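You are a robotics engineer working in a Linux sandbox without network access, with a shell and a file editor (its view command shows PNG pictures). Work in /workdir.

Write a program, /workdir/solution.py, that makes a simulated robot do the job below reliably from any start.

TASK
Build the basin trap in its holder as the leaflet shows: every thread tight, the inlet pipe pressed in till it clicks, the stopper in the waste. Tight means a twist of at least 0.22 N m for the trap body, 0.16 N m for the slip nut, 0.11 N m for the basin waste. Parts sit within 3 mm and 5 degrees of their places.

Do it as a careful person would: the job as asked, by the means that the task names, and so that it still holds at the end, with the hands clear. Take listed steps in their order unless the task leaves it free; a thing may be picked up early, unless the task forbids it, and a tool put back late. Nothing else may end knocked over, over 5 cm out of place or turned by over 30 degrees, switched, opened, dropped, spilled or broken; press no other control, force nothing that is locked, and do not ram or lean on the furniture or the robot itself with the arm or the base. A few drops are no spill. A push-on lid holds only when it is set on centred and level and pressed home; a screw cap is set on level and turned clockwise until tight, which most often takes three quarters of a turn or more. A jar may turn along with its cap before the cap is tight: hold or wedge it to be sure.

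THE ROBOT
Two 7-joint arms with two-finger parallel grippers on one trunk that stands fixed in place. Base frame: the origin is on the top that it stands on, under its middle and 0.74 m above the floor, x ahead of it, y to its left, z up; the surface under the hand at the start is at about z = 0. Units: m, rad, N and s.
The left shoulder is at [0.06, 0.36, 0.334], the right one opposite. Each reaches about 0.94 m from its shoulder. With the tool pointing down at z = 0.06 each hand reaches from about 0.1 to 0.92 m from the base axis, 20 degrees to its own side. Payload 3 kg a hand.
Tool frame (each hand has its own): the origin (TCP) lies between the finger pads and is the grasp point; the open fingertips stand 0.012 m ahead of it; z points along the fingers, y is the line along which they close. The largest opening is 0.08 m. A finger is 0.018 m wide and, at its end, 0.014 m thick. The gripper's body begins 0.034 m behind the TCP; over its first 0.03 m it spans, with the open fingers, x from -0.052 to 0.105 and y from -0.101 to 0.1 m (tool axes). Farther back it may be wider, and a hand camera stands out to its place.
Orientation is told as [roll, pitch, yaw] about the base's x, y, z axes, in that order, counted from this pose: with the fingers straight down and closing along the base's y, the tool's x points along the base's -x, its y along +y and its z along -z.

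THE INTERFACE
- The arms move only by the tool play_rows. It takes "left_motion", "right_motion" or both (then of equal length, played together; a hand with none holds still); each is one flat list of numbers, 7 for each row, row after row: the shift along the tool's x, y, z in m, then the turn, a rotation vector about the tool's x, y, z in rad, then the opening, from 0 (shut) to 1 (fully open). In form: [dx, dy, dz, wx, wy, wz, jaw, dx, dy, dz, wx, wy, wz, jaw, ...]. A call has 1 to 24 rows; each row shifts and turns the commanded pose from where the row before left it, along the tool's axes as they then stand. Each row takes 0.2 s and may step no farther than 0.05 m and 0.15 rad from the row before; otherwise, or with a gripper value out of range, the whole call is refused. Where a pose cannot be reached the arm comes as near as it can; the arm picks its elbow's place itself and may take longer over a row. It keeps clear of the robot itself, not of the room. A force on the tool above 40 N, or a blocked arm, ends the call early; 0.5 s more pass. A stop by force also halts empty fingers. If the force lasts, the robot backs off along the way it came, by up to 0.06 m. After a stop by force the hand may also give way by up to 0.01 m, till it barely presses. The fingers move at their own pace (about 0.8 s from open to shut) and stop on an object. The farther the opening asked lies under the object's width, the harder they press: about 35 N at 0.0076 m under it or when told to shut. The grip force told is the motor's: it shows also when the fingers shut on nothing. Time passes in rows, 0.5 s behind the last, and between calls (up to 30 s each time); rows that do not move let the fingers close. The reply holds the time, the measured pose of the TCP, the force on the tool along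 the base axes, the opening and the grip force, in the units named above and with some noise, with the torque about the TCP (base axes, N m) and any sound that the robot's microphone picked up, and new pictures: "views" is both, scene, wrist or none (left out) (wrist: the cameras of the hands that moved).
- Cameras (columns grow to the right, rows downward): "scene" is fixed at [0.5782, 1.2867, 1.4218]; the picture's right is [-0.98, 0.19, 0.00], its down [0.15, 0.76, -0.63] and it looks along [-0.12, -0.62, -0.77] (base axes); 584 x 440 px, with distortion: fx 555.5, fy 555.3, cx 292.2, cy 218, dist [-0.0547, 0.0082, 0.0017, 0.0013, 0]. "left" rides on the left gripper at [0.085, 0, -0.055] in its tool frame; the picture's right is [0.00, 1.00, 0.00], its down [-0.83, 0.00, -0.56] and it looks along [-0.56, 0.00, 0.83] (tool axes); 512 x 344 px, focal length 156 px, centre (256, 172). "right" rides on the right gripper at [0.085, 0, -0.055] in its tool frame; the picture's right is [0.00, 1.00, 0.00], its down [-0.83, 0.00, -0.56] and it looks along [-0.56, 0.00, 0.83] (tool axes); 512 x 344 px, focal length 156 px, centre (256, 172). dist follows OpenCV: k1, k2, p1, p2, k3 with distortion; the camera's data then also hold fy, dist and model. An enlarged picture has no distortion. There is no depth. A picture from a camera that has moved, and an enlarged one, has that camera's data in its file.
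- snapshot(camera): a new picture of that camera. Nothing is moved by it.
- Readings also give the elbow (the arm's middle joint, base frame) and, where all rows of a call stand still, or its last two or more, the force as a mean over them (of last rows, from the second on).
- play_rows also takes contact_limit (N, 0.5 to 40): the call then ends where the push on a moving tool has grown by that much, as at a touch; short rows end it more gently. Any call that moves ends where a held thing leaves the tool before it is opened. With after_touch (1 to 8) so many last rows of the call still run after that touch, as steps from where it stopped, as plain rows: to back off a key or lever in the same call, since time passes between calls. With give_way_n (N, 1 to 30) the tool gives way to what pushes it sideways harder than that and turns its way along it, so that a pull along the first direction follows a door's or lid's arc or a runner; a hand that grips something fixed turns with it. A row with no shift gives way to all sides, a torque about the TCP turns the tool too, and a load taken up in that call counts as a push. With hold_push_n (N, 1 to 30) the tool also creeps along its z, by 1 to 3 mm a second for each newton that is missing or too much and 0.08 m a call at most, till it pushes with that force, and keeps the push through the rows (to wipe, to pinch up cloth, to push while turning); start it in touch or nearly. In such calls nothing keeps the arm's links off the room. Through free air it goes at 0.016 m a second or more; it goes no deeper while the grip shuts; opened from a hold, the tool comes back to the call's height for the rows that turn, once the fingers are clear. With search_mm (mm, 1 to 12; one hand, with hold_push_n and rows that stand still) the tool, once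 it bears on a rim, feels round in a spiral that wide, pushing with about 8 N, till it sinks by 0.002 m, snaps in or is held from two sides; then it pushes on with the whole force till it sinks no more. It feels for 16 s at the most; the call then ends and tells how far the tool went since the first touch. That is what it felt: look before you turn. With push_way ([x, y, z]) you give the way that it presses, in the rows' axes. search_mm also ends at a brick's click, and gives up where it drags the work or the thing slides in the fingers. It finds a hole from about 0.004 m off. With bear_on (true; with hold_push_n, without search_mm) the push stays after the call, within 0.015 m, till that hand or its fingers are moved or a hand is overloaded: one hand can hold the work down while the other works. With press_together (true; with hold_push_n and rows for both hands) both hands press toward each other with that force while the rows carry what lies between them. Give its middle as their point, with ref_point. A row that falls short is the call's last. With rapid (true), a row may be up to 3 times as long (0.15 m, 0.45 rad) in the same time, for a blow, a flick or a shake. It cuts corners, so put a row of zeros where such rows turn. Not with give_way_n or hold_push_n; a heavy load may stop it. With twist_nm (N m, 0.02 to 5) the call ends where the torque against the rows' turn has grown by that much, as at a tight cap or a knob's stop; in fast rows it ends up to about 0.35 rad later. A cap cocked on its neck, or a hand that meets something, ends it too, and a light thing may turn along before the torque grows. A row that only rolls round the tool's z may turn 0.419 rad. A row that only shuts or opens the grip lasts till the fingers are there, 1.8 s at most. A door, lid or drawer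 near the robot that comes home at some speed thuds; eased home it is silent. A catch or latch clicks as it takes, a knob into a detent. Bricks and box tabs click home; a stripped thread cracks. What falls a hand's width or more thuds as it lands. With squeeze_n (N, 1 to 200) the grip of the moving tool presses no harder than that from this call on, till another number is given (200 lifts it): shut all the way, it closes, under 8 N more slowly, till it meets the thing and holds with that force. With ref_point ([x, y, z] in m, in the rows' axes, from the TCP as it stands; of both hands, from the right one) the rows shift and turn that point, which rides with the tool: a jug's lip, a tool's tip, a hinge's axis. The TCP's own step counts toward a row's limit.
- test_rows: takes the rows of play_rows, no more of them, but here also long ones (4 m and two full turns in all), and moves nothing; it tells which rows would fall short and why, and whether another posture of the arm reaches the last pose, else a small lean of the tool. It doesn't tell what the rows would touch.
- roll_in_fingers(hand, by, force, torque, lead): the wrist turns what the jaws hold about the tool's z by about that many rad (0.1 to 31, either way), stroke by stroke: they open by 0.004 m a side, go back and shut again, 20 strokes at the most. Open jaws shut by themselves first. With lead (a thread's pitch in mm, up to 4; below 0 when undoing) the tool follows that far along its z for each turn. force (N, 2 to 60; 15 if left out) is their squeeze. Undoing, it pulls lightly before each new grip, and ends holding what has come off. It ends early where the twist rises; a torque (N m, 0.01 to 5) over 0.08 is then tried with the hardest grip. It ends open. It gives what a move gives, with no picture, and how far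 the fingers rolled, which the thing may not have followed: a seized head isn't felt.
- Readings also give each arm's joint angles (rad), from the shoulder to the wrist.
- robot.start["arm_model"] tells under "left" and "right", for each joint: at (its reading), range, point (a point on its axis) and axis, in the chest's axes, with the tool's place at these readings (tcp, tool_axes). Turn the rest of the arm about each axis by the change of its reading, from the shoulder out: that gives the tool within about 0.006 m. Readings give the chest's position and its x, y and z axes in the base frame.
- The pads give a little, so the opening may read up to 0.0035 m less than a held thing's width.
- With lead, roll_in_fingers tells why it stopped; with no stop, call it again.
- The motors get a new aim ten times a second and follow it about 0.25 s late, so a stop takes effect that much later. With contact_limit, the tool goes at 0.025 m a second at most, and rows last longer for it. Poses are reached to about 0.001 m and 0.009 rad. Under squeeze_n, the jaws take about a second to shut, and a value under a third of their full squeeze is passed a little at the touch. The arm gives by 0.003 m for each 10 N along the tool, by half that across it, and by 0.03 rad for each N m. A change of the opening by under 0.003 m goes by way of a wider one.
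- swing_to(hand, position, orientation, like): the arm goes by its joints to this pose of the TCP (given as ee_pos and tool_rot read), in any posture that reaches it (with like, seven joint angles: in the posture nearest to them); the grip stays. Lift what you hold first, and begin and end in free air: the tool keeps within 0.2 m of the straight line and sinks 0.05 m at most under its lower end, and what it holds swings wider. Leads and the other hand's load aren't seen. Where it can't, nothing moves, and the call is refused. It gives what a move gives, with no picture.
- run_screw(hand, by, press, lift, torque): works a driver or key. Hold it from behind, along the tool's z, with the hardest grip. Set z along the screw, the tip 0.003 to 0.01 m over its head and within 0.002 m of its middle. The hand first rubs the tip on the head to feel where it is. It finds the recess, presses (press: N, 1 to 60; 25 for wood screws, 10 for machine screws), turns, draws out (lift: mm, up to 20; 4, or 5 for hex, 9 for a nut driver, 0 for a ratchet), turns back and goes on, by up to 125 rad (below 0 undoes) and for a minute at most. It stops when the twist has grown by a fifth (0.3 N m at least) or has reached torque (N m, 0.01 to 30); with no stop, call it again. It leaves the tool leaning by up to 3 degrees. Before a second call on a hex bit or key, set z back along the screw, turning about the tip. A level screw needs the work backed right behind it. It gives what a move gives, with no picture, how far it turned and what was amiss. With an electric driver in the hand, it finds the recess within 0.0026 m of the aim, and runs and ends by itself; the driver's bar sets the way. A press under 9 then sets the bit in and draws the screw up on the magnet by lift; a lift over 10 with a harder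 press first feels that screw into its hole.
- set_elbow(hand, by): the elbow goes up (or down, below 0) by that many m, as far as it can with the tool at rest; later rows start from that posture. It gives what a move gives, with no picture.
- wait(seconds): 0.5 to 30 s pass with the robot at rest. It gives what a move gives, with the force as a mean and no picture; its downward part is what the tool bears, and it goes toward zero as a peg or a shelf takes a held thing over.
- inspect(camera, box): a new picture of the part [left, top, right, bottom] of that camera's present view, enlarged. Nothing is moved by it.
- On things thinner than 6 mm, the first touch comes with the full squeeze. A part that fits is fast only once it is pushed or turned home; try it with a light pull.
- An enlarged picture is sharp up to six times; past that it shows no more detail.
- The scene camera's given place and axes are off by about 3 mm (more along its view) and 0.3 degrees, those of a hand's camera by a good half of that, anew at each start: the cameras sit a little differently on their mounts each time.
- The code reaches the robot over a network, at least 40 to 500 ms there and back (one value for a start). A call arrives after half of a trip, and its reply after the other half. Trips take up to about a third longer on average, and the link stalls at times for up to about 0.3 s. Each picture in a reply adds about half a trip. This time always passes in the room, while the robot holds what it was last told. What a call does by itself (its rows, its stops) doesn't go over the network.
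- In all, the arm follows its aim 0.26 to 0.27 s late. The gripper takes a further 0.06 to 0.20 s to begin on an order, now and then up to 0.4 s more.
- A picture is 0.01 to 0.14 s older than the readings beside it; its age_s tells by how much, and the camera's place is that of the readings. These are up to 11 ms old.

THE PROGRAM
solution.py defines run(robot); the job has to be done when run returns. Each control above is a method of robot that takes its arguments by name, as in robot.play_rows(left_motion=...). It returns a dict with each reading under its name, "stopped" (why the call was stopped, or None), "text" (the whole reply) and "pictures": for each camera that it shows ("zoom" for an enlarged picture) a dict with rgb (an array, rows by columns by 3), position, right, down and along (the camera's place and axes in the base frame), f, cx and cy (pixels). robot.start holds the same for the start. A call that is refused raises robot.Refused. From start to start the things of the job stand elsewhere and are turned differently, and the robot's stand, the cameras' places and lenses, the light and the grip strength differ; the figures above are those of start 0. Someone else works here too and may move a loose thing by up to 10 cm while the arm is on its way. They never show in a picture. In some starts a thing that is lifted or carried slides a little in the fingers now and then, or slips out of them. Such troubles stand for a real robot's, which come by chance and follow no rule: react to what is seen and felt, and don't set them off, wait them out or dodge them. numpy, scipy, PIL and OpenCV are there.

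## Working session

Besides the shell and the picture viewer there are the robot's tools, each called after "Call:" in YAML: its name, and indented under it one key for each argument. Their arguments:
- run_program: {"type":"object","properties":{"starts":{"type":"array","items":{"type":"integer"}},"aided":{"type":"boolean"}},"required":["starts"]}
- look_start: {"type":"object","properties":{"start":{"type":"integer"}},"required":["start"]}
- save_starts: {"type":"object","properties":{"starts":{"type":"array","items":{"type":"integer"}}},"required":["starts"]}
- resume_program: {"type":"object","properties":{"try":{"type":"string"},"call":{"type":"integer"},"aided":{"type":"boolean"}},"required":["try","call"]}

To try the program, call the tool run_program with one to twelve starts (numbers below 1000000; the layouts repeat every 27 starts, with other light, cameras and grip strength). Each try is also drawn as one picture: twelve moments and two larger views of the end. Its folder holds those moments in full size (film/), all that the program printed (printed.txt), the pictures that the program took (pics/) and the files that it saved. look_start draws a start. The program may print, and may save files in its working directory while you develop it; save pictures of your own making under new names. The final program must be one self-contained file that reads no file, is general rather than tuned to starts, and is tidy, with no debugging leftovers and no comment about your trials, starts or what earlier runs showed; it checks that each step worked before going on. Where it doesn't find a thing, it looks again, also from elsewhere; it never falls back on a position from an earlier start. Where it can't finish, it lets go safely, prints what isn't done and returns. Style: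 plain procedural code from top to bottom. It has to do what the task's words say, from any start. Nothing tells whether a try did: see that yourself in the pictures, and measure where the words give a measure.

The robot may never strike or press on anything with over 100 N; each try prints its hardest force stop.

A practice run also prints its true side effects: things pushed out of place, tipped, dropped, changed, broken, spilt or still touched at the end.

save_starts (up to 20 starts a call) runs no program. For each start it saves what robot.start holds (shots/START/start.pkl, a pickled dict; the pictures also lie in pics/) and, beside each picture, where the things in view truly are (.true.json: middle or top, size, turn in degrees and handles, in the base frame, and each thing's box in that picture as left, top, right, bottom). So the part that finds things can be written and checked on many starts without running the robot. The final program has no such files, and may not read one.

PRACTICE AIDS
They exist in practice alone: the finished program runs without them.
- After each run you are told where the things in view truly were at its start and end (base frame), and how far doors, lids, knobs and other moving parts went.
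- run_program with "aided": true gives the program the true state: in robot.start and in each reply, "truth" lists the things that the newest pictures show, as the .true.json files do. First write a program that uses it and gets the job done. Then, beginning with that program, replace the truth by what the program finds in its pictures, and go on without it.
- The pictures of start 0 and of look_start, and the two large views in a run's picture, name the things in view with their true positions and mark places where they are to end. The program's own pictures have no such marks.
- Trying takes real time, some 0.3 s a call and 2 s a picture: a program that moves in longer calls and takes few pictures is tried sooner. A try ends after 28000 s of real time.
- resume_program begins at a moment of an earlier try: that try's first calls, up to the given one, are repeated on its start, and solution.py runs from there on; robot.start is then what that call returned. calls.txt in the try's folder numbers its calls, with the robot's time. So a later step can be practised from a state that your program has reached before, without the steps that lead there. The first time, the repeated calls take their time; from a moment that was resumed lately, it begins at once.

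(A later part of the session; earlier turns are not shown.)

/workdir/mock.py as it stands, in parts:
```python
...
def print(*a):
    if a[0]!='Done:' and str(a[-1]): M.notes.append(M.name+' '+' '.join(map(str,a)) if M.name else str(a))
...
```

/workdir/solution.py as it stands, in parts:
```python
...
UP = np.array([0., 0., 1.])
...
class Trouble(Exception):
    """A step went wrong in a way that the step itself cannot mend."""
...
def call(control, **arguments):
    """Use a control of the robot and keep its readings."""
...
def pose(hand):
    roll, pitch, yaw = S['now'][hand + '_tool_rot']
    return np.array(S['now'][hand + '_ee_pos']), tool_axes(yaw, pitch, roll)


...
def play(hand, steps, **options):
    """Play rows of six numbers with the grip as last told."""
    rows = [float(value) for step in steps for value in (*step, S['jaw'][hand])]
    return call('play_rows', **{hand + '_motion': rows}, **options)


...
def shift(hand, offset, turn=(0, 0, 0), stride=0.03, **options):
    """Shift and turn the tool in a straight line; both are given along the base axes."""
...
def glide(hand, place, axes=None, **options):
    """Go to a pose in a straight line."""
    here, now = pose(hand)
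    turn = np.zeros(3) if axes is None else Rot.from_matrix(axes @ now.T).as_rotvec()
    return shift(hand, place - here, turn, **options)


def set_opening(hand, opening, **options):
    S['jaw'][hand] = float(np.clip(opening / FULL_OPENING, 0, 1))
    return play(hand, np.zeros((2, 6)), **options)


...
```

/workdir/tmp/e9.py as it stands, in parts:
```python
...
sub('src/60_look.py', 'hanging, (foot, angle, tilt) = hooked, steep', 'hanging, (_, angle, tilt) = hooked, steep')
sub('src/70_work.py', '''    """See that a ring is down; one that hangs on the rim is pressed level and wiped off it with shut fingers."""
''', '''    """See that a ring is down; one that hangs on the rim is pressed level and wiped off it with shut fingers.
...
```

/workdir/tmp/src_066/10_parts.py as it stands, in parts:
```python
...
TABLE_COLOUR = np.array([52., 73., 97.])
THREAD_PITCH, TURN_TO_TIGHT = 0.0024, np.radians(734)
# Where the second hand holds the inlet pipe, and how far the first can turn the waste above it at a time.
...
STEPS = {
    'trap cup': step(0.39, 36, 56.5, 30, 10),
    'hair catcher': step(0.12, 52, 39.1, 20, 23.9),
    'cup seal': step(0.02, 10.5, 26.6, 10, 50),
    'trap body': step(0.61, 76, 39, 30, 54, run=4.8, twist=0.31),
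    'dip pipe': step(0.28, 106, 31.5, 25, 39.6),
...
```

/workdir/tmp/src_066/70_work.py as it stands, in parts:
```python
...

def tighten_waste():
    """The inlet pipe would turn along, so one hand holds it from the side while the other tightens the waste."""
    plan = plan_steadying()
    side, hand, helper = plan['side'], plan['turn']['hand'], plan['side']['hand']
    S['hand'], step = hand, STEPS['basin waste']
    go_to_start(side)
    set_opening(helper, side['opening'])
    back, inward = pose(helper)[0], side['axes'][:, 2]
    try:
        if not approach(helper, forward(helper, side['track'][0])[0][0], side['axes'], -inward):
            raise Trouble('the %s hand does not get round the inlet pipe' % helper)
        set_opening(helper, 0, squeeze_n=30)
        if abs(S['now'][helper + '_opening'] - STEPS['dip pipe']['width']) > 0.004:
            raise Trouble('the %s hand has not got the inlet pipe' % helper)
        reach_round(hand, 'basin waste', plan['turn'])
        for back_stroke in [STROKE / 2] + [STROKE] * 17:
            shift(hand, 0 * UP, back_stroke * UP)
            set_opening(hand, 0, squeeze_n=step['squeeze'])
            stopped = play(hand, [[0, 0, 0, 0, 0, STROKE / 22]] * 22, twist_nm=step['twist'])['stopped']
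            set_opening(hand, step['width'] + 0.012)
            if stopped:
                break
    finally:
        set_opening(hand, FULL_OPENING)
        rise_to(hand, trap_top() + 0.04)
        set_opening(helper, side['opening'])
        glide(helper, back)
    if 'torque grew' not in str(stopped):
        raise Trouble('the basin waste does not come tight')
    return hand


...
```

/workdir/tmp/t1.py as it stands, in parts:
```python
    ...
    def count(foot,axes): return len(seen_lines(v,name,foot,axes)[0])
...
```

```bash
cd /workdir; uptime; sed -n 86,103p harness.py; grep -H -A2 "PROBE" runs/0*/log.txt | cut -c1-330 | tail -60; grep -n "torque grew" runs/064_start10*/log.txt | cut -c1-330 | head -14
```

```text
 20:35:48 up  7:52,  0 users,  load average: 0.20, 0.07, 0.02
def yaws():
    return {k.split()[-1]: H['truth'][k].get('yaw') for k in ('trap cup', 'trap body', 'slip nut', 'inlet pipe', 'basin waste') if k in H['truth']}
traced('close_up', lambda r, *a: 'trap body' in S['built'] and log('   yaws', yaws()))
def probe(hand):
    if not os.getcwd().endswith(tuple(open('/workdir/tmp/probe.txt').read().split())): return
    set_opening(hand, 0, squeeze_n=60); y0 = tool_angles(pose(hand)[1])[2]; out = []
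    for i in range(12):
        r = _play(hand, [[0, 0, 0, 0, 0, 0.015 * (i > 0)]] + [[0] * 6] * 4)
        out.append('%.3f:%.2f' % (wrap(y0 - tool_angles(pose(hand)[1])[2]), r[hand + '_torque'][2]))
        if abs(r[hand + '_torque'][2]) > 0.6: break
    log('PROBE', ' '.join(out)); set_opening(hand, S['now'][hand + '_opening'] + 0.012)
_play = play
def play(hand, steps, **k):
    r = _play(hand, steps, **k)
    if 'twist_nm' in k and 'torque grew' in str(r['stopped']): log('PROBE at stop', r[hand + '_torque']); probe(hand)
    return r
traced('roll', lambda r, hand, *a: 'torque asked' in str(r[1]) and probe(hand))
_print = print
--
runs/060_start0/log.txt:PROBE at stop [-0.04, 0.05, -0.15]
runs/060_start0/log.txt-740 t=1542.2 play_rows r  x2 d=[0. 0. 0.] w=0.00 jaw=0.069 -> [0.3478 0.1465 0.21  ] op=0.0689 F=[0.2, 0.9, -0.9]   
runs/060_start0/log.txt-741 t=1543.8 play_rows r  x2 d=[0. 0. 0.] w=0.00 jaw=0.080 -> [0.3478 0.1465 0.21  ] op=0.0798 F=[0.1, -0.4, 0.3]   
--
runs/060_start12/log.txt:PROBE at stop [0.01, 0.01, -0.11]
runs/060_start12/log.txt-764 t=1538.4 play_rows r  x2 d=[0. 0. 0.] w=0.00 jaw=0.069 -> [0.276  0.0753 0.2112] op=0.0693 F=[0.2, -0.4, -0.5]   
runs/060_start12/log.txt-765 t=1539.7 play_rows r  x2 d=[0. 0. 0.] w=0.00 jaw=0.080 -> [0.276  0.0753 0.2111] op=0.0802 F=[0.1, 0.0, 0.6]   
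--
runs/063_start4/log.txt:PROBE at stop [0.02, -0.05, -0.07]
runs/063_start4/log.txt-648 t=1319.2 play_rows r  x2 d=[0. 0. 0.] w=0.00 jaw=0.069 -> [0.3394 0.0496 0.212 ] op=0.0689 F=[1.0, 0.3, 0.1]   
runs/063_start4/log.txt-649 t=1320.4 play_rows r  x2 d=[0. 0. 0.] w=0.00 jaw=0.080 -> [0.3394 0.0496 0.212 ] op=0.0800 F=[-0.1, 0.0, -0.1]   
--
runs/064_start1028/log.txt:PROBE at stop [0.04, 0.02, -0.16]
runs/064_start1028/log.txt-412 t=817.9 play_rows r  x2 d=[0. 0. 0.] w=0.00 jaw=0.069 -> [0.3106 0.1127 0.2114] op=0.0689 F=[-0.5, -0.4, 1.1]   
runs/064_start1028/log.txt-413 t=819.1 play_rows r  x2 d=[0. 0. 0.] w=0.00 jaw=0.080 -> [0.3106 0.1127 0.2114] op=0.0798 F=[-0.4, 0.1, 0.3]   
--
runs/064_start1029/log.txt:PROBE at stop [-0.04, -0.06, -0.09]
runs/064_start1029/log.txt-380 t=765.5 play_rows l  x2 d=[0. 0. 0.] w=0.00 jaw=0.069 -> [0.3414 0.0493 0.2105] op=0.0687 F=[0.3, -0.4, -0.2]   
runs/064_start1029/log.txt-381 t=766.7 play_rows l  x2 d=[0. 0. 0.] w=0.00 jaw=0.080 -> [0.3414 0.0493 0.2105] op=0.0798 F=[0.5, 0.3, 0.1]   
--
runs/064_start1030/log.txt:PROBE at stop [0.04, 0.04, -0.16]
runs/064_start1030/log.txt-471 t=1031.0 play_rows r  x2 d=[0. 0. 0.] w=0.00 jaw=0.069 -> [0.3408 0.0497 0.2099] op=0.0690 F=[-0.1, -0.2, -0.4]   
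runs/064_start1030/log.txt-472 t=1032.5 play_rows r  x2 d=[0. 0. 0.] w=0.00 jaw=0.080 -> [0.3408 0.0496 0.2099] op=0.0801 F=[-0.1, -0.5, -0.5]   
--
runs/064_start1031/log.txt:PROBE at stop [-0.02, -0.05, -0.16]
runs/064_start1031/log.txt-401 t=763.4 play_rows r  x2 d=[0. 0. 0.] w=0.00 jaw=0.069 -> [0.348  0.1505 0.21  ] op=0.0688 F=[1.0, 0.5, 1.0]   
runs/064_start1031/log.txt-402 t=764.6 play_rows r  x2 d=[0. 0. 0.] w=0.00 jaw=0.080 -> [0.348  0.1506 0.21  ] op=0.0796 F=[0.4, 1.1, -0.7]   
--
runs/064_start1032/log.txt:PROBE at stop [0.04, -0.11, -0.06]
runs/064_start1032/log.txt-437 t=882.5 play_rows r  x2 d=[0. 0. 0.] w=0.00 jaw=0.069 -> [0.341  0.1501 0.212 ] op=0.0691 F=[-0.4, -1.1, 0.6]   
runs/064_start1032/log.txt-438 t=883.8 play_rows r  x2 d=[0. 0. 0.] w=0.00 jaw=0.080 -> [0.3409 0.1501 0.2119] op=0.0797 F=[0.7, 1.0, -0.2]   
--
runs/064_start1033/log.txt:PROBE at stop [-0.02, 0.06, -0.08]
runs/064_start1033/log.txt-410 t=800.7 play_rows r  x2 d=[0. 0. 0.] w=0.00 jaw=0.069 -> [0.3442 0.1493 0.2091] op=0.0688 F=[0.4, 0.4, 0.1]   
runs/064_start1033/log.txt-411 t=802.3 play_rows r  x2 d=[0. 0. 0.] w=0.00 jaw=0.080 -> [0.3442 0.1493 0.2091] op=0.0797 F=[0.6, 0.2, 0.6]   
--
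runs/064_start1034/log.txt:PROBE at stop [0.0, 0.01, -0.1]
runs/064_start1034/log.txt-530 t=1018.8 play_rows r  x2 d=[0. 0. 0.] w=0.00 jaw=0.069 -> [0.3473 0.1497 0.211 ] op=0.0684 F=[0.0, -0.3, 0.9]   
runs/064_start1034/log.txt-531 t=1020.1 play_rows r  x2 d=[0. 0. 0.] w=0.00 jaw=0.080 -> [0.3473 0.1497 0.211 ] op=0.0798 F=[0.5, 0.3, -0.4]   
--
runs/064_start1035/log.txt:PROBE at stop [0.03, 0.02, -0.09]
runs/064_start1035/log.txt-379 t=784.2 play_rows r  x2 d=[0. 0. 0.] w=0.00 jaw=0.069 -> [0.3389 0.0503 0.2107] op=0.0690 F=[0.9, -0.4, 0.0]   
runs/064_start1035/log.txt-380 t=785.4 play_rows r  x2 d=[0. 0. 0.] w=0.00 jaw=0.080 -> [0.3389 0.0503 0.2107] op=0.0798 F=[-1.1, -0.3, -0.2]   
--
runs/064_start1036/log.txt:PROBE at stop [0.04, -0.02, -0.01]
runs/064_start1036/log.txt-500 t=955.7 play_rows r  x2 d=[0. 0. 0.] w=0.00 jaw=0.069 -> [0.3474 0.1488 0.2103] op=0.0690 F=[0.0, -1.1, -0.6]   
runs/064_start1036/log.txt-501 t=956.9 play_rows r  x2 d=[0. 0. 0.] w=0.00 jaw=0.080 -> [0.3474 0.1488 0.2102] op=0.0799 F=[-0.7, -0.2, 0.4]   
--
runs/064_start1037/log.txt:PROBE at stop [-0.07, 0.06, -0.19]
runs/064_start1037/log.txt-409 t=854.8 play_rows r  x2 d=[0. 0. 0.] w=0.00 jaw=0.069 -> [0.3407 0.0498 0.2121] op=0.0689 F=[-0.2, -0.5, 0.0]   
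runs/064_start1037/log.txt-410 t=856.0 play_rows r  x2 d=[0. 0. 0.] w=0.00 jaw=0.080 -> [0.3407 0.0498 0.212 ] op=0.0797 F=[0.7, 0.0, -0.2]   
--
runs/064_start1038/log.txt:PROBE at stop [-0.06, 0.01, -0.15]
runs/064_start1038/log.txt-465 t=997.1 play_rows r  x2 d=[0. 0. 0.] w=0.00 jaw=0.069 -> [0.277  0.0775 0.2101] op=0.0688 F=[0.0, -0.1, -0.2]   
runs/064_start1038/log.txt-466 t=998.6 play_rows r  x2 d=[0. 0. 0.] w=0.00 jaw=0.080 -> [0.277  0.0775 0.2101] op=0.0797 F=[0.6, 0.5, -0.2]   
--
runs/064_start1039/log.txt:PROBE at stop [-0.01, -0.04, -0.19]
runs/064_start1039/log.txt-590 t=1256.4 play_rows r  x2 d=[0. 0. 0.] w=0.00 jaw=0.069 -> [0.3491 0.1505 0.2111] op=0.0700 F=[-0.3, -0.2, 0.9]   
runs/064_start1039/log.txt-591 t=1257.9 play_rows r  x2 d=[0. 0. 0.] w=0.00 jaw=0.080 -> [0.3491 0.1505 0.2111] op=0.0798 F=[0.6, 0.4, -0.1]   
runs/064_start1028/log.txt:572:411 t=816.7 play_rows r {'twist_nm': 0.2} x22 d=[0. 0. 0.] w=1.10 jaw=0.000 -> [0.3106 0.1127 0.2114] op=0.0557 F=[-0.2, -0.6, 0.5] STOP stopped in row 9 (right hand): the torque grew by the amount asked; the commanded pose is now the measured one  
runs/064_start1029/log.txt:539:379 t=764.3 play_rows l {'twist_nm': 0.2} x22 d=[0. 0. 0.] w=1.10 jaw=0.000 -> [0.3414 0.0493 0.2106] op=0.0560 F=[-0.1, 2.1, -0.7] STOP stopped in row 8 (left hand): the torque grew by the amount asked; the commanded pose is now the measured one  
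runs/064_start1030/log.txt:651:470 t=1029.5 play_rows r {'twist_nm': 0.2} x22 d=[0. 0. 0.] w=1.10 jaw=0.000 -> [0.3408 0.0496 0.2099] op=0.0557 F=[-0.5, -0.4, 0.0] STOP stopped in row 7 (right hand): the torque grew by the amount asked; the commanded pose is now the measured one  
runs/064_start1031/log.txt:564:400 t=761.9 play_rows r {'twist_nm': 0.2} x22 d=[0. 0. 0.] w=1.10 jaw=0.000 -> [0.3481 0.1505 0.2101] op=0.0558 F=[0.2, 0.7, -0.2] STOP stopped in row 5 (right hand): the torque grew by the amount asked; the commanded pose is now the measured one  
runs/064_start1032/log.txt:605:436 t=881.2 play_rows r {'twist_nm': 0.2} x22 d=[0. 0. 0.] w=1.10 jaw=0.000 -> [0.3409 0.1502 0.212 ] op=0.0559 F=[-0.6, -0.9, -0.1] STOP stopped in row 10 (right hand): the torque grew by the amount asked; the commanded pose is now the measured one  
runs/064_start1033/log.txt:583:409 t=799.5 play_rows r {'twist_nm': 0.2} x22 d=[0. 0. 0.] w=1.10 jaw=0.000 -> [0.3443 0.1493 0.2092] op=0.0560 F=[0.0, -0.2, -0.1] STOP stopped in row 19 (right hand): the torque grew by the amount asked; the commanded pose is now the measured one  
runs/064_start1034/log.txt:722:529 t=1017.5 play_rows r {'twist_nm': 0.2} x22 d=[0. 0. 0.] w=1.10 jaw=0.000 -> [0.3473 0.1497 0.2111] op=0.0561 F=[0.2, -0.8, 0.4] STOP stopped in row 8 (right hand): the torque grew by the amount asked; the commanded pose is now the measured one  
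runs/064_start1035/log.txt:535:378 t=783.0 play_rows r {'twist_nm': 0.2} x22 d=[0. 0. 0.] w=1.10 jaw=0.000 -> [0.3389 0.0503 0.2108] op=0.0559 F=[0.3, -0.2, -0.2] STOP stopped in row 16 (right hand): the torque grew by the amount asked; the commanded pose is now the measured one  
runs/064_start1036/log.txt:727:499 t=954.2 play_rows r {'twist_nm': 0.2} x22 d=[0. 0. 0.] w=1.10 jaw=0.000 -> [0.3474 0.1488 0.2103] op=0.0561 F=[0.0, 0.7, -0.1] STOP stopped in row 22 (right hand): the torque grew by the amount asked; the commanded pose is now the measured one  
runs/064_start1037/log.txt:566:408 t=853.5 play_rows r {'twist_nm': 0.2} x22 d=[0. 0. 0.] w=1.10 jaw=0.000 -> [0.3407 0.0499 0.2121] op=0.0560 F=[0.4, -0.1, -0.4] STOP stopped in row 6 (right hand): the torque grew by the amount asked; the commanded pose is now the measured one  
runs/064_start1038/log.txt:649:464 t=995.6 play_rows r {'twist_nm': 0.2} x22 d=[0. 0. 0.] w=1.10 jaw=0.000 -> [0.277  0.0776 0.2102] op=0.0557 F=[-0.3, 0.4, 0.1] STOP stopped in row 12 (right hand): the torque grew by the amount asked; the commanded pose is now the measured one  
runs/064_start1039/log.txt:799:589 t=1255.0 play_rows r {'twist_nm': 0.2} x22 d=[0. 0. 0.] w=1.10 jaw=0.000 -> [0.3491 0.1504 0.2111] op=0.0557 F=[-0.6, 0.0, 0.7] STOP stopped in row 10 (right hand): the torque grew by the amount asked; the commanded pose is now the measured one  
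```

```bash
cd /workdir && grep -H -B1 "^PROBE [-0-9]" runs/0*/log.txt | grep PROBE | cut -c1-300; echo; grep -H "PROBE" runs/03*/log.txt runs/04*/log.txt | cut -c1-250 | head -30; echo; grep -n -i -E "strip|crack" runs/*/log.txt runs/*/printed.txt | head -5 | cut -c1-250; for s in 1032 1036; do grep -E "twist_nm|yaws" runs/064_start$s/log.txt | tail -14 | cut -c1-200; done; cat runs/032*/printed.txt | cut -c1-260 | head -40
```

```text
runs/046_start43/log.txt:PROBE 0.000:-0.03 0.014:0.02 0.031:0.02 0.046:0.00 0.053:0.34 0.065:0.38 0.082:0.32 0.094:0.31 0.112:0.32 0.128:0.30 0.142:0.31 0.159:0.27
runs/046_start43/log.txt:PROBE 0.000:0.00 0.018:0.03 0.032:0.01 0.049:0.02 0.056:0.20 0.063:0.44 0.072:0.68
runs/046_start43/log.txt:PROBE 0.000:-0.10 0.010:0.16 0.022:0.20 0.038:0.19 0.054:0.25 0.067:0.22 0.081:0.28 0.095:0.30 0.109:0.24 0.129:0.30 0.143:0.31 0.157:0.22
runs/046_start46/log.txt:PROBE 0.000:-0.01 0.018:0.00 0.032:0.01 0.046:0.04 0.063:0.04 0.067:0.20 0.077:0.50 0.090:0.51 0.103:0.53 0.121:0.49 0.136:0.50 0.150:0.38
runs/046_start46/log.txt:PROBE 0.000:0.03 0.013:0.00 0.031:-0.01 0.044:0.10 0.049:0.41 0.055:0.65
runs/046_start46/log.txt:PROBE 0.000:-0.05 0.009:0.11 0.021:0.11 0.037:0.20 0.049:0.14 0.068:0.18 0.079:0.17 0.094:0.17 0.108:0.29 0.122:0.28 0.141:0.30 0.152:0.23
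runs/047_start43/log.txt:PROBE -0.002:-0.08 0.007:0.10 0.019:0.17 0.031:0.22 0.052:0.24 0.062:0.23 0.076:0.23 0.094:0.28 0.106:0.20 0.124:0.30 0.136:0.34 0.152:0.44

runs/046_start43/log.txt:PROBE 0.000:-0.03 0.014:0.02 0.031:0.02 0.046:0.00 0.053:0.34 0.065:0.38 0.082:0.32 0.094:0.31 0.112:0.32 0.128:0.30 0.142:0.31 0.159:0.27
runs/046_start43/log.txt:PROBE 0.000:0.00 0.018:0.03 0.032:0.01 0.049:0.02 0.056:0.20 0.063:0.44 0.072:0.68
runs/046_start43/log.txt:PROBE at stop [0.03, -0.04, -0.11]
runs/046_start43/log.txt:PROBE 0.000:-0.10 0.010:0.16 0.022:0.20 0.038:0.19 0.054:0.25 0.067:0.22 0.081:0.28 0.095:0.30 0.109:0.24 0.129:0.30 0.143:0.31 0.157:0.22
runs/046_start45/log.txt:PROBE at stop [0.03, -0.03, -0.12]
runs/046_start46/log.txt:PROBE 0.000:-0.01 0.018:0.00 0.032:0.01 0.046:0.04 0.063:0.04 0.067:0.20 0.077:0.50 0.090:0.51 0.103:0.53 0.121:0.49 0.136:0.50 0.150:0.38
runs/046_start46/log.txt:PROBE 0.000:0.03 0.013:0.00 0.031:-0.01 0.044:0.10 0.049:0.41 0.055:0.65
runs/046_start46/log.txt:PROBE at stop [-0.03, -0.01, -0.07]
runs/046_start46/log.txt:PROBE 0.000:-0.05 0.009:0.11 0.021:0.11 0.037:0.20 0.049:0.14 0.068:0.18 0.079:0.17 0.094:0.17 0.108:0.29 0.122:0.28 0.141:0.30 0.152:0.23
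runs/046_start68/log.txt:PROBE at stop [0.0, -0.02, -0.16]
runs/047_start43/log.txt:PROBE at stop [0.06, -0.03, -0.12]
runs/047_start43/log.txt:PROBE -0.002:-0.08 0.007:0.10 0.019:0.17 0.031:0.22 0.052:0.24 0.062:0.23 0.076:0.23 0.094:0.28 0.106:0.20 0.124:0.30 0.136:0.34 0.152:0.44

   yaws {}
   yaws {}
   yaws {}
412 t=820.7 play_rows r {'twist_nm': 0.2} x22 d=[0. 0. 0.] w=1.10 jaw=0.000 -> [0.341  0.15   0.2112] op=0.0577 F=[-1.0, 0.4, 0.3]   
416 t=831.2 play_rows r {'twist_nm': 0.2} x22 d=[0. 0. 0.] w=1.10 jaw=0.000 -> [0.3411 0.1498 0.2118] op=0.0577 F=[-2.1, 0.0, 0.9]   
420 t=841.4 play_rows r {'twist_nm': 0.2} x22 d=[0. 0. 0.] w=1.10 jaw=0.000 -> [0.3417 0.1506 0.2114] op=0.0575 F=[-0.5, -0.5, 0.1]   
424 t=851.7 play_rows r {'twist_nm': 0.2} x22 d=[0. 0. 0.] w=1.10 jaw=0.000 -> [0.3412 0.1498 0.2123] op=0.0574 F=[-3.7, 2.2, 0.3]   
428 t=862.5 play_rows r {'twist_nm': 0.2} x22 d=[0. 0. 0.] w=1.10 jaw=0.000 -> [0.3409 0.1497 0.212 ] op=0.0565 F=[0.0, 0.5, 0.6]   
432 t=872.7 play_rows r {'twist_nm': 0.2} x22 d=[0. 0. 0.] w=1.10 jaw=0.000 -> [0.3415 0.1493 0.2127] op=0.0560 F=[-0.7, 0.6, 0.9]   
436 t=881.2 play_rows r {'twist_nm': 0.2} x22 d=[0. 0. 0.] w=1.10 jaw=0.000 -> [0.3409 0.1502 0.212 ] op=0.0559 F=[-0.6, -0.9, -0.1] STOP stopped in row 10 (right hand): the torque grew by the amount 
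   yaws {}
   yaws {}
   yaws {}
   yaws {}
   yaws {}
   yaws {}
   yaws {}
   yaws {}
479 t=901.9 play_rows r {'twist_nm': 0.2} x22 d=[0. 0. 0.] w=1.10 jaw=0.000 -> [0.3472 0.1482 0.2112] op=0.0577 F=[-1.5, 3.7, -0.2]   
483 t=912.4 play_rows r {'twist_nm': 0.2} x22 d=[0. 0. 0.] w=1.10 jaw=0.000 -> [0.3473 0.1489 0.2103] op=0.0575 F=[-1.8, 2.3, 0.7]   
487 t=922.6 play_rows r {'twist_nm': 0.2} x22 d=[0. 0. 0.] w=1.10 jaw=0.000 -> [0.3474 0.1491 0.2115] op=0.0573 F=[-3.0, -0.1, 4.3]   
491 t=933.8 play_rows r {'twist_nm': 0.2} x22 d=[0. 0. 0.] w=1.10 jaw=0.000 -> [0.3474 0.1485 0.2112] op=0.0565 F=[-1.7, 0.5, 0.0]   
495 t=944.1 play_rows r {'twist_nm': 0.2} x22 d=[0. 0. 0.] w=1.10 jaw=0.000 -> [0.3474 0.1488 0.2109] op=0.0558 F=[-1.2, 2.3, -0.8]   
499 t=954.2 play_rows r {'twist_nm': 0.2} x22 d=[0. 0. 0.] w=1.10 jaw=0.000 -> [0.3474 0.1488 0.2103] op=0.0561 F=[0.0, 0.7, -0.1] STOP stopped in row 22 (right hand): the torque grew by the amount as
   yaws {}
   yaws {}
   yaws {}
   yaws {}
t=681.8 foot=[ -0.3   -0.16 172.15] yaw=-2.117 F=[-0.1, 0.5, -0.5] T=[-0.02, -0.02, 0.01] o=0.0566 
10 [(0.06, 10.3), (0.08, 9.0), (0.07, 9.6), (0.07, 11.6), (0.05, 11.3), (0.06, 11.3), (0.01, 13.0), (0.08, 12.2)] t=692.2 foot=[ -0.05   0.72 170.94] yaw=-2.752 F=[-0.8, -2.4, 12.2] T=[-0.15, 0.02, 0.08] o=0.0559 
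20 [(0.19, 20.8), (0.19, 21.0), (0.15, 20.1), (0.15, 19.9), (0.16, 20.6), (0.14, 20.9), (0.13, 20.4), (0.16, 19.0)] t=702.9 foot=[ -0.22   0.5  170.43] yaw=2.896 F=[-2.3, -3.5, 19.0] T=[-0.34, 0.18, 0.16] o=0.0559 
28 [(0.17, 21.4), (0.18, 25.4), (0.15, 26.7), (0.19, 27.5), (0.1, 26.9), (0.17, 30.7), (0.24, 29.2), (0.18, 27.8)] t=713.4 foot=[  1.48   4.35 164.03] yaw=2.256 F=[-0.8, -2.6, 27.8] T=[0.16, -0.14, 0.18] o=0.056 
```

```bash
cd /workdir && python3 - <<'EOF'
p='src/70_work.py'; s=open(p).read()
def sub(a,b):
    global s
    assert s.count(a)==1,a
    s=s.replace(a,b)
sub('''def tighten_waste():
''','''def nip_up(hand, axes):
    """The hand springs back at a stop, so it grips the waste anew and turns it on; gives the twist held at rest."""
    step, twist = STEPS['basin waste'], 0
    glide(hand, pose(hand)[0], axes)
    set_opening(hand, 0, squeeze_n=step['squeeze'])
    for _ in range(8):
        play(hand, [[0, 0, 0, 0, 0, 0.03]])
        twist = max(twist, np.mean([call('wait', seconds=0.5)[hand + '_torque'][2] for _ in range(3)]))
        if twist > step['twist']:
            break
    set_opening(hand, step['width'] + 0.012)
    return twist


def tighten_waste():
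''')
sub('''            shift(hand, 0 * UP, back_stroke * UP)
''','''            shift(hand, 0 * UP, back_stroke * UP)
            axes = pose(hand)[1]
''')
sub('''            if stopped:
                break
    finally:
''','''            if stopped:
                break
        twist = nip_up(hand, axes) if 'torque grew' in str(stopped) else 0
    finally:
''')
sub('''    if 'torque grew' not in str(stopped):
        raise Trouble('the basin waste does not come tight')
''','''    if twist < WASTE_TIGHT:
        raise Trouble('the basin waste does not come tight')
    print('The basin waste holds %.2f N m' % twist)
''')
open(p,'w').write(s)
p='src/10_parts.py'; s=open(p).read()
sub("THREAD_PITCH, TURN_TO_TIGHT = 0.0024, np.radians(734)","THREAD_PITCH, TURN_TO_TIGHT, WASTE_TIGHT = 0.0024, np.radians(734), 0.11")
open(p,'w').write(s)
EOF
./mk.sh final && cp solution.py tmp/final_069.py && diff tmp/final_066.py solution.py; awk 'length>120' solution.py | wc -l
for d in runs/067_start*; do echo $d $(stat -c %y $d/solution.py | cut -c12-19) $(ls -tr $d/pics | head -1 | xargs -I{} stat -c %y $d/pics/{} | cut -c12-19) $(stat -c %y $d/film.png | cut -c12-19); done; for d in runs/066_start1040 runs/066_start1051 runs/068_start1054; do echo $d $(stat -c %y $d/solution.py | cut -c12-19) $(stat -c %y $d/film.png | cut -c12-19); done
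```

```text
88c88
< THREAD_PITCH, TURN_TO_TIGHT = 0.0024, np.radians(734)
---
> THREAD_PITCH, TURN_TO_TIGHT, WASTE_TIGHT = 0.0024, np.radians(734), 0.11
2058a2059,2072
> def nip_up(hand, axes):
>     """The hand springs back at a stop, so it grips the waste anew and turns it on; gives the twist held at rest."""
>     step, twist = STEPS['basin waste'], 0
>     glide(hand, pose(hand)[0], axes)
>     set_opening(hand, 0, squeeze_n=step['squeeze'])
>     for _ in range(8):
>         play(hand, [[0, 0, 0, 0, 0, 0.03]])
>         twist = max(twist, np.mean([call('wait', seconds=0.5)[hand + '_torque'][2] for _ in range(3)]))
>         if twist > step['twist']:
>             break
>     set_opening(hand, step['width'] + 0.012)
>     return twist
> 
> 
2075a2090
>             axes = pose(hand)[1]
2080a2096
>         twist = nip_up(hand, axes) if 'torque grew' in str(stopped) else 0
2086c2102
<     if 'torque grew' not in str(stopped):
---
>     if twist < WASTE_TIGHT:
2087a2104
>     print('The basin waste holds %.2f N m' % twist)
0
runs/067_start1052 19:18:21 00:00:00 00:00:00
runs/067_start1053 19:18:19 00:00:00 00:00:00
runs/067_start1054 19:17:34 00:00:00 00:00:00
runs/067_start1055 19:17:56 00:00:00 00:00:00
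runs/067_start1056 19:17:35 00:00:00 00:00:00
runs/067_start1057 19:18:17 00:00:00 00:00:00
runs/067_start1058 19:17:36 00:00:00 00:00:00
runs/067_start1059 19:17:58 00:00:00 00:00:00
runs/067_start1060 19:17:56 00:00:00 00:00:00
runs/067_start1061 19:17:55 00:00:00 00:00:00
runs/067_start1062 19:18:21 00:00:00 00:00:00
runs/067_start1063 19:17:35 00:00:00 00:00:00
runs/066_start1040 18:46:44 00:00:00
runs/066_start1051 18:48:26 00:00:00
runs/068_start1054 19:52:54 00:00:00
```

Call:
run_program:
  starts: [1064,1065,1066,1067,1068,1069,1070,1071,1072,1073]

```text
start 1064: the program ran to its end; ended at 993 s after 491 calls; force stops 0; side effects: none; picture: runs/069_start1064/film.png
truly, at the start (base frame, m): trap cup middle [0.44, 0.274, 0.026], turned 58.0 degrees; hair catcher middle [0.22, 0.03, 0.026], turned -132.0 degrees; cup seal middle [0.251, 0.351, 0.02], turned -115.0 degrees; dip pipe middle [0.335, -0.198, 0.055], turned -12.0 degrees; neck seal middle [0.219, 0.283, 0.021], turned -115.0 degrees; waste washer middle [0.189, 0.22, 0.02], turned -115.0 degrees; waste stopper middle [0.143, 0.08, 0.014], turned -83.0 degrees; trap body middle [0.283, 0.477, 0.037], turned 167.0 degrees; slip nut middle [0.461, 0.065, 0.012], turned -40.0 degrees; inlet pipe middle [0.321, -0.094, 0.024], turned -92.0 degrees; basin waste middle [0.174, -0.138, 0.019], turned 33.0 degrees; trap leaflet middle [0.662, 0.056, 0.133], turned -85.0 degrees; seal board middle [0.221, 0.288, 0.009], turned -115.0 degrees
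truly, at the end (base frame, m): trap cup middle [0.34, 0.05, 0.036], turned 30.0 degrees; dip pipe middle [0.339, 0.051, 0.095], turned -45.0 degrees; neck seal middle [0.339, 0.051, 0.134], turned -148.0 degrees; waste washer middle [0.339, 0.051, 0.171], turned -179.0 degrees; waste stopper middle [0.339, 0.051, 0.215], turned -114.0 degrees; trap body middle [0.339, 0.037, 0.091], turned -92.0 degrees; slip nut middle [0.34, 0.05, 0.13], turned 54.0 degrees; inlet pipe middle [0.339, 0.051, 0.158], turned -72.0 degrees; basin waste middle [0.339, 0.051, 0.191], turned -133.0 degrees; trap leaflet middle [0.662, 0.056, 0.133], turned -85.0 degrees; seal board middle [0.221, 0.288, 0.009], turned -115.0 degrees
Done: trap cup
Done: hair catcher
Done: cup seal
Done: trap body
Done: dip pipe
Done: neck seal
Done: slip nut
Done: inlet pipe
Done: waste washer
The basin waste holds 0.16 N m
Done: basin waste
Done: waste stopper

start 1065: the program ran to its end; ended at 871 s after 466 calls; force stops 0; side effects: none; picture: runs/069_start1065/film.png
truly, at the start (base frame, m): trap cup middle [0.599, 0.159, 0.026], turned 37.0 degrees; hair catcher middle [0.394, 0.096, 0.026], turned 41.0 degrees; cup seal middle [0.389, 0.411, 0.02], turned -104.0 degrees; dip pipe middle [0.061, -0.123, 0.055], turned -34.0 degrees; neck seal middle [0.371, 0.338, 0.021], turned -104.0 degrees; waste washer middle [0.354, 0.27, 0.02], turned -104.0 degrees; waste stopper middle [0.188, -0.001, 0.014], turned 65.0 degrees; trap body middle [0.458, 0.184, 0.037], turned 117.0 degrees; slip nut middle [0.169, 0.158, 0.012], turned -128.0 degrees; inlet pipe middle [0.18, -0.098, 0.024], turned -121.0 degrees; basin waste middle [0.272, -0.07, 0.019], turned 21.0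 degrees; trap leaflet middle [0.49, -0.166, 0.133], turned -149.0 degrees; seal board middle [0.372, 0.343, 0.009], turned -104.0 degrees
truly, at the end (base frame, m): trap cup middle [0.276, 0.078, 0.036], turned 43.0 degrees; cup seal middle [0.275, 0.078, 0.052], turned -124.0 degrees; dip pipe middle [0.276, 0.077, 0.095], turned -94.0 degrees; waste stopper middle [0.276, 0.078, 0.215], turned 80.0 degrees; trap body middle [0.266, 0.069, 0.091], turned -139.0 degrees; slip nut middle [0.276, 0.078, 0.13], turned 165.0 degrees; inlet pipe middle [0.276, 0.077, 0.158], turned -76.0 degrees; basin waste middle [0.276, 0.077, 0.191], turned 142.0 degrees; trap leaflet middle [0.49, -0.166, 0.133], turned -149.0 degrees; seal board middle [0.372, 0.343, 0.009], turned -104.0 degrees
Done: trap cup
Done: hair catcher
Done: cup seal
Done: trap body
Done: dip pipe
Done: neck seal
Done: slip nut
Done: inlet pipe
Done: waste washer
The basin waste holds 0.22 N m
Done: basin waste
Done: waste stopper

start 1066: the program ran to its end; ended at 1005 s after 533 calls; force stops 0; side effects: none; picture: runs/069_start1066/film.png
truly, at the start (base frame, m): trap cup middle [0.378, 0.525, 0.026], turned 140.0 degrees; hair catcher middle [0.278, 0.378, 0.026], turned 174.0 degrees; cup seal middle [0.551, 0.381, 0.02], turned -147.0 degrees; dip pipe middle [0.202, 0.024, 0.055], turned 37.0 degrees; neck seal middle [0.488, 0.341, 0.021], turned -147.0 degrees; waste washer middle [0.429, 0.303, 0.02], turned -147.0 degrees; waste stopper middle [0.285, 0.227, 0.014], turned 27.0 degrees; trap body middle [0.428, 0.053, 0.037], turned -125.0 degrees; slip nut middle [0.19, -0.072, 0.012], turned -178.0 degrees; seal board middle [0.493, 0.344, 0.009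], turned -147.0 degrees; trap leaflet middle [0.521, -0.136, 0.133], turned -147.0 degrees
truly, at the end (base frame, m): trap cup middle [0.346, 0.148, 0.036], turned 164.0 degrees; dip pipe middle [0.346, 0.148, 0.095], turned 150.0 degrees; waste stopper middle [0.346, 0.148, 0.215], turned 44.0 degrees; trap body middle [0.338, 0.139, 0.091], turned -131.0 degrees; slip nut middle [0.346, 0.148, 0.13], turned 85.0 degrees; inlet pipe middle [0.346, 0.148, 0.158], turned -146.0 degrees; basin waste middle [0.346, 0.148, 0.191], turned 53.0 degrees; seal board middle [0.493, 0.344, 0.009], turned -147.0 degrees; trap leaflet middle [0.521, -0.136, 0.133], turned -147.0 degrees
Done: trap cup
Done: hair catcher
Done: cup seal
Done: trap body
Done: dip pipe
Done: neck seal
Trying again: the slip nut slipped from the fingers
Done: slip nut
Done: inlet pipe
Done: waste washer
The basin waste holds 0.17 N m
Done: basin waste
Done: waste stopper

start 1067: the program ran to its end; ended at 1046 s after 480 calls; force stops 0; side effects: none; picture: runs/069_start1067/film.png
truly, at the start (base frame, m): trap cup middle [0.424, 0.145, 0.026], turned 77.0 degrees; hair catcher middle [0.548, 0.194, 0.026], turned -17.0 degrees; cup seal middle [0.346, 0.357, 0.02], turned -125.0 degrees; dip pipe middle [0.26, -0.097, 0.055], turned 163.0 degrees; neck seal middle [0.304, 0.295, 0.021], turned -125.0 degrees; waste washer middle [0.264, 0.238, 0.02], turned -125.0 degrees; trap body middle [0.466, 0.278, 0.037], turned 157.0 degrees; slip nut middle [0.336, -0.033, 0.012], turned 70.0 degrees; inlet pipe middle [0.174, 0.189, 0.024], turned -61.0 degrees; basin waste middle [0.181, -0.008, 0.019], turned -28.0 degrees; trap leaflet middle [0.57, -0.098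, 0.133], turned -132.0 degrees; seal board middle [0.306, 0.299, 0.009], turned -125.0 degrees
truly, at the end (base frame, m): trap cup middle [0.276, 0.078, 0.036], turned 105.0 degrees; hair catcher middle [0.277, 0.078, 0.049], turned -44.0 degrees; dip pipe middle [0.277, 0.078, 0.095], turned -150.0 degrees; waste stopper middle [0.277, 0.077, 0.215], turned 85.0 degrees; trap body middle [0.267, 0.068, 0.091], turned -134.0 degrees; slip nut middle [0.276, 0.078, 0.13], turned -110.0 degrees; inlet pipe middle [0.277, 0.078, 0.158], turned -29.0 degrees; basin waste middle [0.277, 0.078, 0.191], turned 148.0 degrees; seal board middle [0.306, 0.299, 0.009], turned -125.0 degrees; trap leaflet middle [0.57, -0.098, 0.133], turned -132.0 degrees
Done: trap cup
Done: hair catcher
Done: cup seal
Done: trap body
Trying again: the dip pipe slipped from the fingers
Done: dip pipe
Done: neck seal
Done: slip nut
Done: inlet pipe
Done: waste washer
The basin waste holds 0.21 N m
Done: basin waste
Trying again: the waste stopper slipped from the fingers
Done: waste stopper

start 1068: the program ran to its end; ended at 852 s after 455 calls; force stops 0; side effects: none; picture: runs/069_start1068/film.png
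truly, at the start (base frame, m): trap cup middle [0.464, 0.11, 0.026], turned -89.0 degrees; hair catcher middle [0.4, 0.506, 0.026], turned -39.0 degrees; cup seal middle [0.13, 0.235, 0.02], turned -77.0 degrees; dip pipe middle [0.359, -0.123, 0.055], turned -38.0 degrees; neck seal middle [0.148, 0.162, 0.021], turned -77.0 degrees; waste washer middle [0.164, 0.094, 0.02], turned -77.0 degrees; waste stopper middle [0.449, -0.015, 0.014], turned -116.0 degrees; trap body middle [0.516, 0.339, 0.037], turned 43.0 degrees; slip nut middle [0.264, 0.178, 0.012], turned 21.0 degrees; inlet pipe middle [0.275, 0.026, 0.024], turned 88.0 degrees; basin waste middle [0.257, -0.07, 0.019], turned -151.0 degrees; trap leaflet middle [0.652, 0.023, 0.133], turned -101.0 degrees
truly, at the end (base frame, m): trap cup middle [0.34, 0.05, 0.036], turned -91.0 degrees; hair catcher middle [0.34, 0.05, 0.049], turned -69.0 degrees; cup seal middle [0.34, 0.051, 0.052], turned -63.0 degrees; dip pipe middle [0.34, 0.051, 0.095], turned -112.0 degrees; waste washer middle [0.34, 0.05, 0.171], turned 143.0 degrees; waste stopper middle [0.34, 0.051, 0.215], turned -161.0 degrees; trap body middle [0.339, 0.037, 0.091], turned -93.0 degrees; slip nut middle [0.34, 0.05, 0.13], turned -60.0 degrees; inlet pipe middle [0.34, 0.051, 0.158], turned -8.0 degrees; basin waste middle [0.34, 0.051, 0.191], turned -177.0 degrees; seal board middle [0.147, 0.167, 0.009], turned -77.0 degrees; trap leaflet middle [0.652, 0.023, 0.133], turned -101.0 degrees
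Done: trap cup
Done: hair catcher
Done: cup seal
Done: trap body
Done: dip pipe
Done: neck seal
Done: slip nut
Done: inlet pipe
Done: waste washer
The basin waste holds 0.22 N m
Done: basin waste
Done: waste stopper

start 1069: the program ran to its end; ended at 2099 s after 1470 calls; force stops 0; side effects: none; picture: runs/069_start1069/film.png
truly, at the start (base frame, m): trap cup middle [0.438, 0.201, 0.026], turned -157.0 degrees; hair catcher middle [0.477, -0.026, 0.026], turned -146.0 degrees; cup seal middle [0.308, 0.24, 0.02], turned -118.0 degrees; dip pipe middle [0.265, -0.078, 0.055], turned 121.0 degrees; neck seal middle [0.273, 0.173, 0.021], turned -118.0 degrees; waste washer middle [0.241, 0.111, 0.02], turned -118.0 degrees; waste stopper middle [0.134, 0.03, 0.014], turned 46.0 degrees; trap body middle [0.457, 0.061, 0.037], turned 4.0 degrees; slip nut middle [0.156, -0.066, 0.012], turned -168.0 degrees; inlet pipe middle [0.378, -0.105, 0.024], turned -139.0 degrees; basin waste middle [0.37, -0.276, 0.019], turned -113.0 degrees; trap leaflet middle [0.637, -0.022, 0.133], turned -87.0 degrees; seal board middle [0.276, 0.178, 0.009], turned -118.0 degrees
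truly, at the end (base frame, m): trap cup middle [0.34, 0.051, 0.036], turned -90.0 degrees; dip pipe middle [0.34, 0.051, 0.095], turned -80.0 degrees; waste washer middle [0.34, 0.051, 0.171], turned 29.0 degrees; waste stopper middle [0.239, -0.121, 0.014], turned 1.0 degrees; trap body middle [0.34, 0.037, 0.091], turned -90.0 degrees; slip nut middle [0.34, 0.051, 0.13], turned 31.0 degrees; inlet pipe middle [0.34, 0.051, 0.158], turned 55.0 degrees; basin waste middle [0.34, 0.051, 0.191], turned 107.0 degrees; seal board middle [0.276, 0.178, 0.009], turned -118.0 degrees; trap leaflet middle [0.637, -0.022, 0.133], turned -87.0 degrees
Done: trap cup
Done: hair catcher
Done: cup seal
Done: trap body
Done: dip pipe
Done: neck seal
Done: slip nut
Done: inlet pipe
Done: waste washer
The basin waste holds 0.22 N m
Done: basin waste
Trying again: the waste stopper cannot be gripped
Trying again: the waste stopper cannot be gripped
Trying again: the waste stopper cannot be gripped
Trying again: the waste stopper cannot be gripped
Trying again: the waste stopper cannot be gripped
Trying again: the waste stopper cannot be gripped
Trying again: the waste stopper cannot be gripped
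Trying again: the waste stopper cannot be gripped
Trying again: the waste stopper cannot be gripped
Trying again: the waste stopper cannot be gripped
Trying again: the waste stopper cannot be gripped
Trying again: the waste stopper cannot be gripped
Trying again: the waste stopper cannot be gripped
Stopped: the waste stopper could not be built in. Not done: waste stopper.

start 1070: the program ran to its end; ended at 998 s after 516 calls; force stops 0; side effects: none; picture: runs/069_start1070/film.png
truly, at the start (base frame, m): trap cup middle [0.127, 0.187, 0.026], turned 57.0 degrees; hair catcher middle [0.491, 0.358, 0.026], turned -8.0 degrees; cup seal middle [0.342, 0.424, 0.02], turned -116.0 degrees; dip pipe middle [0.245, -0.057, 0.055], turned -107.0 degrees; neck seal middle [0.308, 0.357, 0.021], turned -116.0 degrees; waste washer middle [0.277, 0.294, 0.02], turned -116.0 degrees; waste stopper middle [0.185, 0.122, 0.014], turned -125.0 degrees; trap body middle [0.553, 0.286, 0.037], turned -161.0 degrees; slip nut middle [0.402, 0.197, 0.012], turned 70.0 degrees; inlet pipe middle [0.054, -0.228, 0.024], turned -133.0 degrees; basin waste middle [0.063, 0.092, 0.019], turned 28.0 degrees; seal board middle [0.311, 0.361, 0.009], turned -116.0 degrees; trap leaflet middle [0.434, -0.217, 0.133], turned -149.0 degrees
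truly, at the end (base frame, m): trap cup middle [0.276, 0.078, 0.036], turned 44.0 degrees; hair catcher middle [0.276, 0.078, 0.049], turned -102.0 degrees; cup seal middle [0.276, 0.078, 0.052], turned 58.0 degrees; dip pipe middle [0.276, 0.077, 0.095], turned 175.0 degrees; neck seal middle [0.276, 0.077, 0.134], turned 96.0 degrees; waste washer middle [0.275, 0.078, 0.171], turned 123.0 degrees; waste stopper middle [0.276, 0.077, 0.215], turned -126.0 degrees; trap body middle [0.267, 0.068, 0.091], turned -133.0 degrees; slip nut middle [0.276, 0.078, 0.13], turned -11.0 degrees; inlet pipe middle [0.276, 0.077, 0.158], turned 32.0 degrees; basin waste middle [0.276, 0.077, 0.191], turned 55.0 degrees; trap leaflet middle [0.434, -0.217, 0.133], turned -149.0 degrees; seal board middle [0.311, 0.361, 0.009], turned -116.0 degrees
Done: trap cup
Done: hair catcher
Done: cup seal
Done: trap body
Done: dip pipe
Done: neck seal
Done: slip nut
Done: inlet pipe
Done: waste washer
The basin waste holds 0.24 N m
Done: basin waste
Done: waste stopper

start 1071: the program ran to its end; ended at 853 s after 450 calls; force stops 0; side effects: none; picture: runs/069_start1071/film.png
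truly, at the start (base frame, m): trap cup middle [0.484, 0.179, 0.026], turned 113.0 degrees; hair catcher middle [0.449, 0.278, 0.026], turned 33.0 degrees; cup seal middle [0.421, 0.456, 0.02], turned -158.0 degrees; dip pipe middle [0.136, 0.053, 0.055], turned 153.0 degrees; neck seal middle [0.352, 0.427, 0.021], turned -158.0 degrees; waste washer middle [0.287, 0.401, 0.02], turned -158.0 degrees; waste stopper middle [0.199, 0.117, 0.014], turned 37.0 degrees; trap body middle [0.69, 0.23, 0.037], turned -22.0 degrees; slip nut middle [0.205, -0.165, 0.012], turned -164.0 degrees; inlet pipe middle [0.274, 0.26, 0.024], turned 119.0 degrees; basin waste middle [0.298, 0.014, 0.019], turned 112.0 degrees; seal board middle [0.356, 0.429, 0.009], turned -158.0 degrees; trap leaflet middle [0.512, -0.082, 0.133], turned -134.0 degrees
truly, at the end (base frame, m): trap cup middle [0.347, 0.148, 0.036], turned 103.0 degrees; hair catcher middle [0.347, 0.149, 0.049], turned 33.0 degrees; cup seal middle [0.347, 0.149, 0.052], turned 150.0 degrees; dip pipe middle [0.346, 0.148, 0.095], turned 64.0 degrees; neck seal middle [0.346, 0.148, 0.134], turned -115.0 degrees; waste washer middle [0.346, 0.147, 0.171], turned 35.0 degrees; waste stopper middle [0.347, 0.148, 0.215], turned 7.0 degrees; trap body middle [0.337, 0.139, 0.091], turned -135.0 degrees; slip nut middle [0.347, 0.148, 0.13], turned 159.0 degrees; inlet pipe middle [0.346, 0.148, 0.158], turned 21.0 degrees; basin waste middle [0.346, 0.148, 0.191], turned -142.0 degrees; trap leaflet middle [0.512, -0.082, 0.133], turned -134.0 degrees; seal board middle [0.356, 0.429, 0.009], turned -158.0 degrees
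Done: trap cup
Done: hair catcher
Done: cup seal
Done: trap body
Done: dip pipe
Done: neck seal
Done: slip nut
Done: inlet pipe
Done: waste washer
The basin waste holds 0.25 N m
Done: basin waste
Done: waste stopper

start 1072: the program ran to its end; ended at 892 s after 496 calls; force stops 0; side effects: none; picture: runs/069_start1072/film.png
truly, at the start (base frame, m): trap cup middle [0.361, 0.209, 0.026], turned -26.0 degrees; hair catcher middle [0.203, 0.065, 0.026], turned 156.0 degrees; cup seal middle [0.218, 0.292, 0.02], turned -78.0 degrees; dip pipe middle [0.208, -0.018, 0.055], turned 124.0 degrees; neck seal middle [0.234, 0.219, 0.021], turned -78.0 degrees; waste washer middle [0.248, 0.15, 0.02], turned -78.0 degrees; waste stopper middle [0.274, -0.169, 0.014], turned -132.0 degrees; trap body middle [0.442, 0.342, 0.037], turned -144.0 degrees; slip nut middle [0.363, -0.131, 0.012], turned -10.0 degrees; inlet pipe middle [0.431, -0.021, 0.024], turned -179.0 degrees; basin waste middle [0.112, 0.06, 0.019], turned -157.0 degrees; trap leaflet middle [0.611, -0.107, 0.133], turned -102.0 degrees; seal board middle [0.233, 0.224, 0.009], turned -78.0 degrees
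truly, at the end (base frame, m): trap cup middle [0.29, 0.0, 0.036], turned 149.0 degrees; hair catcher middle [0.289, 0.0, 0.049], turned -9.0 degrees; cup seal middle [0.29, 0.0, 0.052], turned 159.0 degrees; dip pipe middle [0.29, -0.001, 0.095], turned 69.0 degrees; neck seal middle [0.29, -0.001, 0.134], turned -140.0 degrees; waste washer middle [0.29, -0.001, 0.171], turned -171.0 degrees; waste stopper middle [0.29, -0.001, 0.215], turned -132.0 degrees; trap body middle [0.29, -0.013, 0.091], turned -88.0 degrees; slip nut middle [0.29, 0.0, 0.13], turned 176.0 degrees; inlet pipe middle [0.29, -0.001, 0.158], turned 144.0 degrees; basin waste middle [0.29, -0.001, 0.191], turned 6.0 degrees; trap leaflet middle [0.611, -0.107, 0.133], turned -102.0 degrees; seal board middle [0.233, 0.224, 0.009], turned -78.0 degrees
Done: trap cup
Done: hair catcher
Done: cup seal
Trying again: the trap body slipped from the fingers
Done: trap body
Done: dip pipe
Done: neck seal
Done: slip nut
Done: inlet pipe
Done: waste washer
The basin waste holds 0.21 N m
Done: basin waste
Done: waste stopper

start 1073: the program ran to its end; ended at 894 s after 498 calls; force stops 0; side effects: none; picture: runs/069_start1073/film.png
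truly, at the start (base frame, m): trap cup middle [0.46, 0.05, 0.026], turned -159.0 degrees; hair catcher middle [0.694, 0.343, 0.026], turned -19.0 degrees; cup seal middle [0.399, 0.423, 0.02], turned -106.0 degrees; neck seal middle [0.378, 0.351, 0.021], turned -106.0 degrees; waste washer middle [0.36, 0.283, 0.02], turned -106.0 degrees; waste stopper middle [0.276, 0.23, 0.014], turned 78.0 degrees; trap body middle [0.585, 0.218, 0.037], turned 43.0 degrees; slip nut middle [0.162, -0.16, 0.012], turned -17.0 degrees; inlet pipe middle [0.263, 0.116, 0.024], turned 60.0 degrees; basin waste middle [0.285, -0.043, 0.019], turned -70.0 degrees; trap leaflet middle [0.509, -0.151, 0.133], turned -140.0 degrees; seal board middle [0.38, 0.355, 0.009], turned -106.0 degrees
truly, at the end (base frame, m): trap cup middle [0.347, 0.148, 0.036], turned -136.0 degrees; hair catcher middle [0.347, 0.148, 0.049], turned -46.0 degrees; cup seal middle [0.346, 0.149, 0.052], turned -165.0 degrees; dip pipe middle [0.347, 0.148, 0.095], turned 125.0 degrees; neck seal middle [0.348, 0.148, 0.134], turned 95.0 degrees; waste washer middle [0.348, 0.148, 0.171], turned 137.0 degrees; waste stopper middle [0.348, 0.148, 0.215], turned 79.0 degrees; trap body middle [0.338, 0.139, 0.091], turned -132.0 degrees; slip nut middle [0.347, 0.148, 0.13], turned 128.0 degrees; inlet pipe middle [0.347, 0.148, 0.158], turned 3.0 degrees; basin waste middle [0.347, 0.148, 0.191], turned 61.0 degrees; seal board middle [0.38, 0.355, 0.009], turned -106.0 degrees; trap leaflet middle [0.509, -0.151, 0.133], turned -140.0 degrees
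Done: trap cup
Done: hair catcher
Done: cup seal
Done: trap body
Done: dip pipe
Done: neck seal
Done: slip nut
Done: inlet pipe
Done: waste washer
The basin waste holds 0.19 N m
Done: basin waste
Done: waste stopper
```

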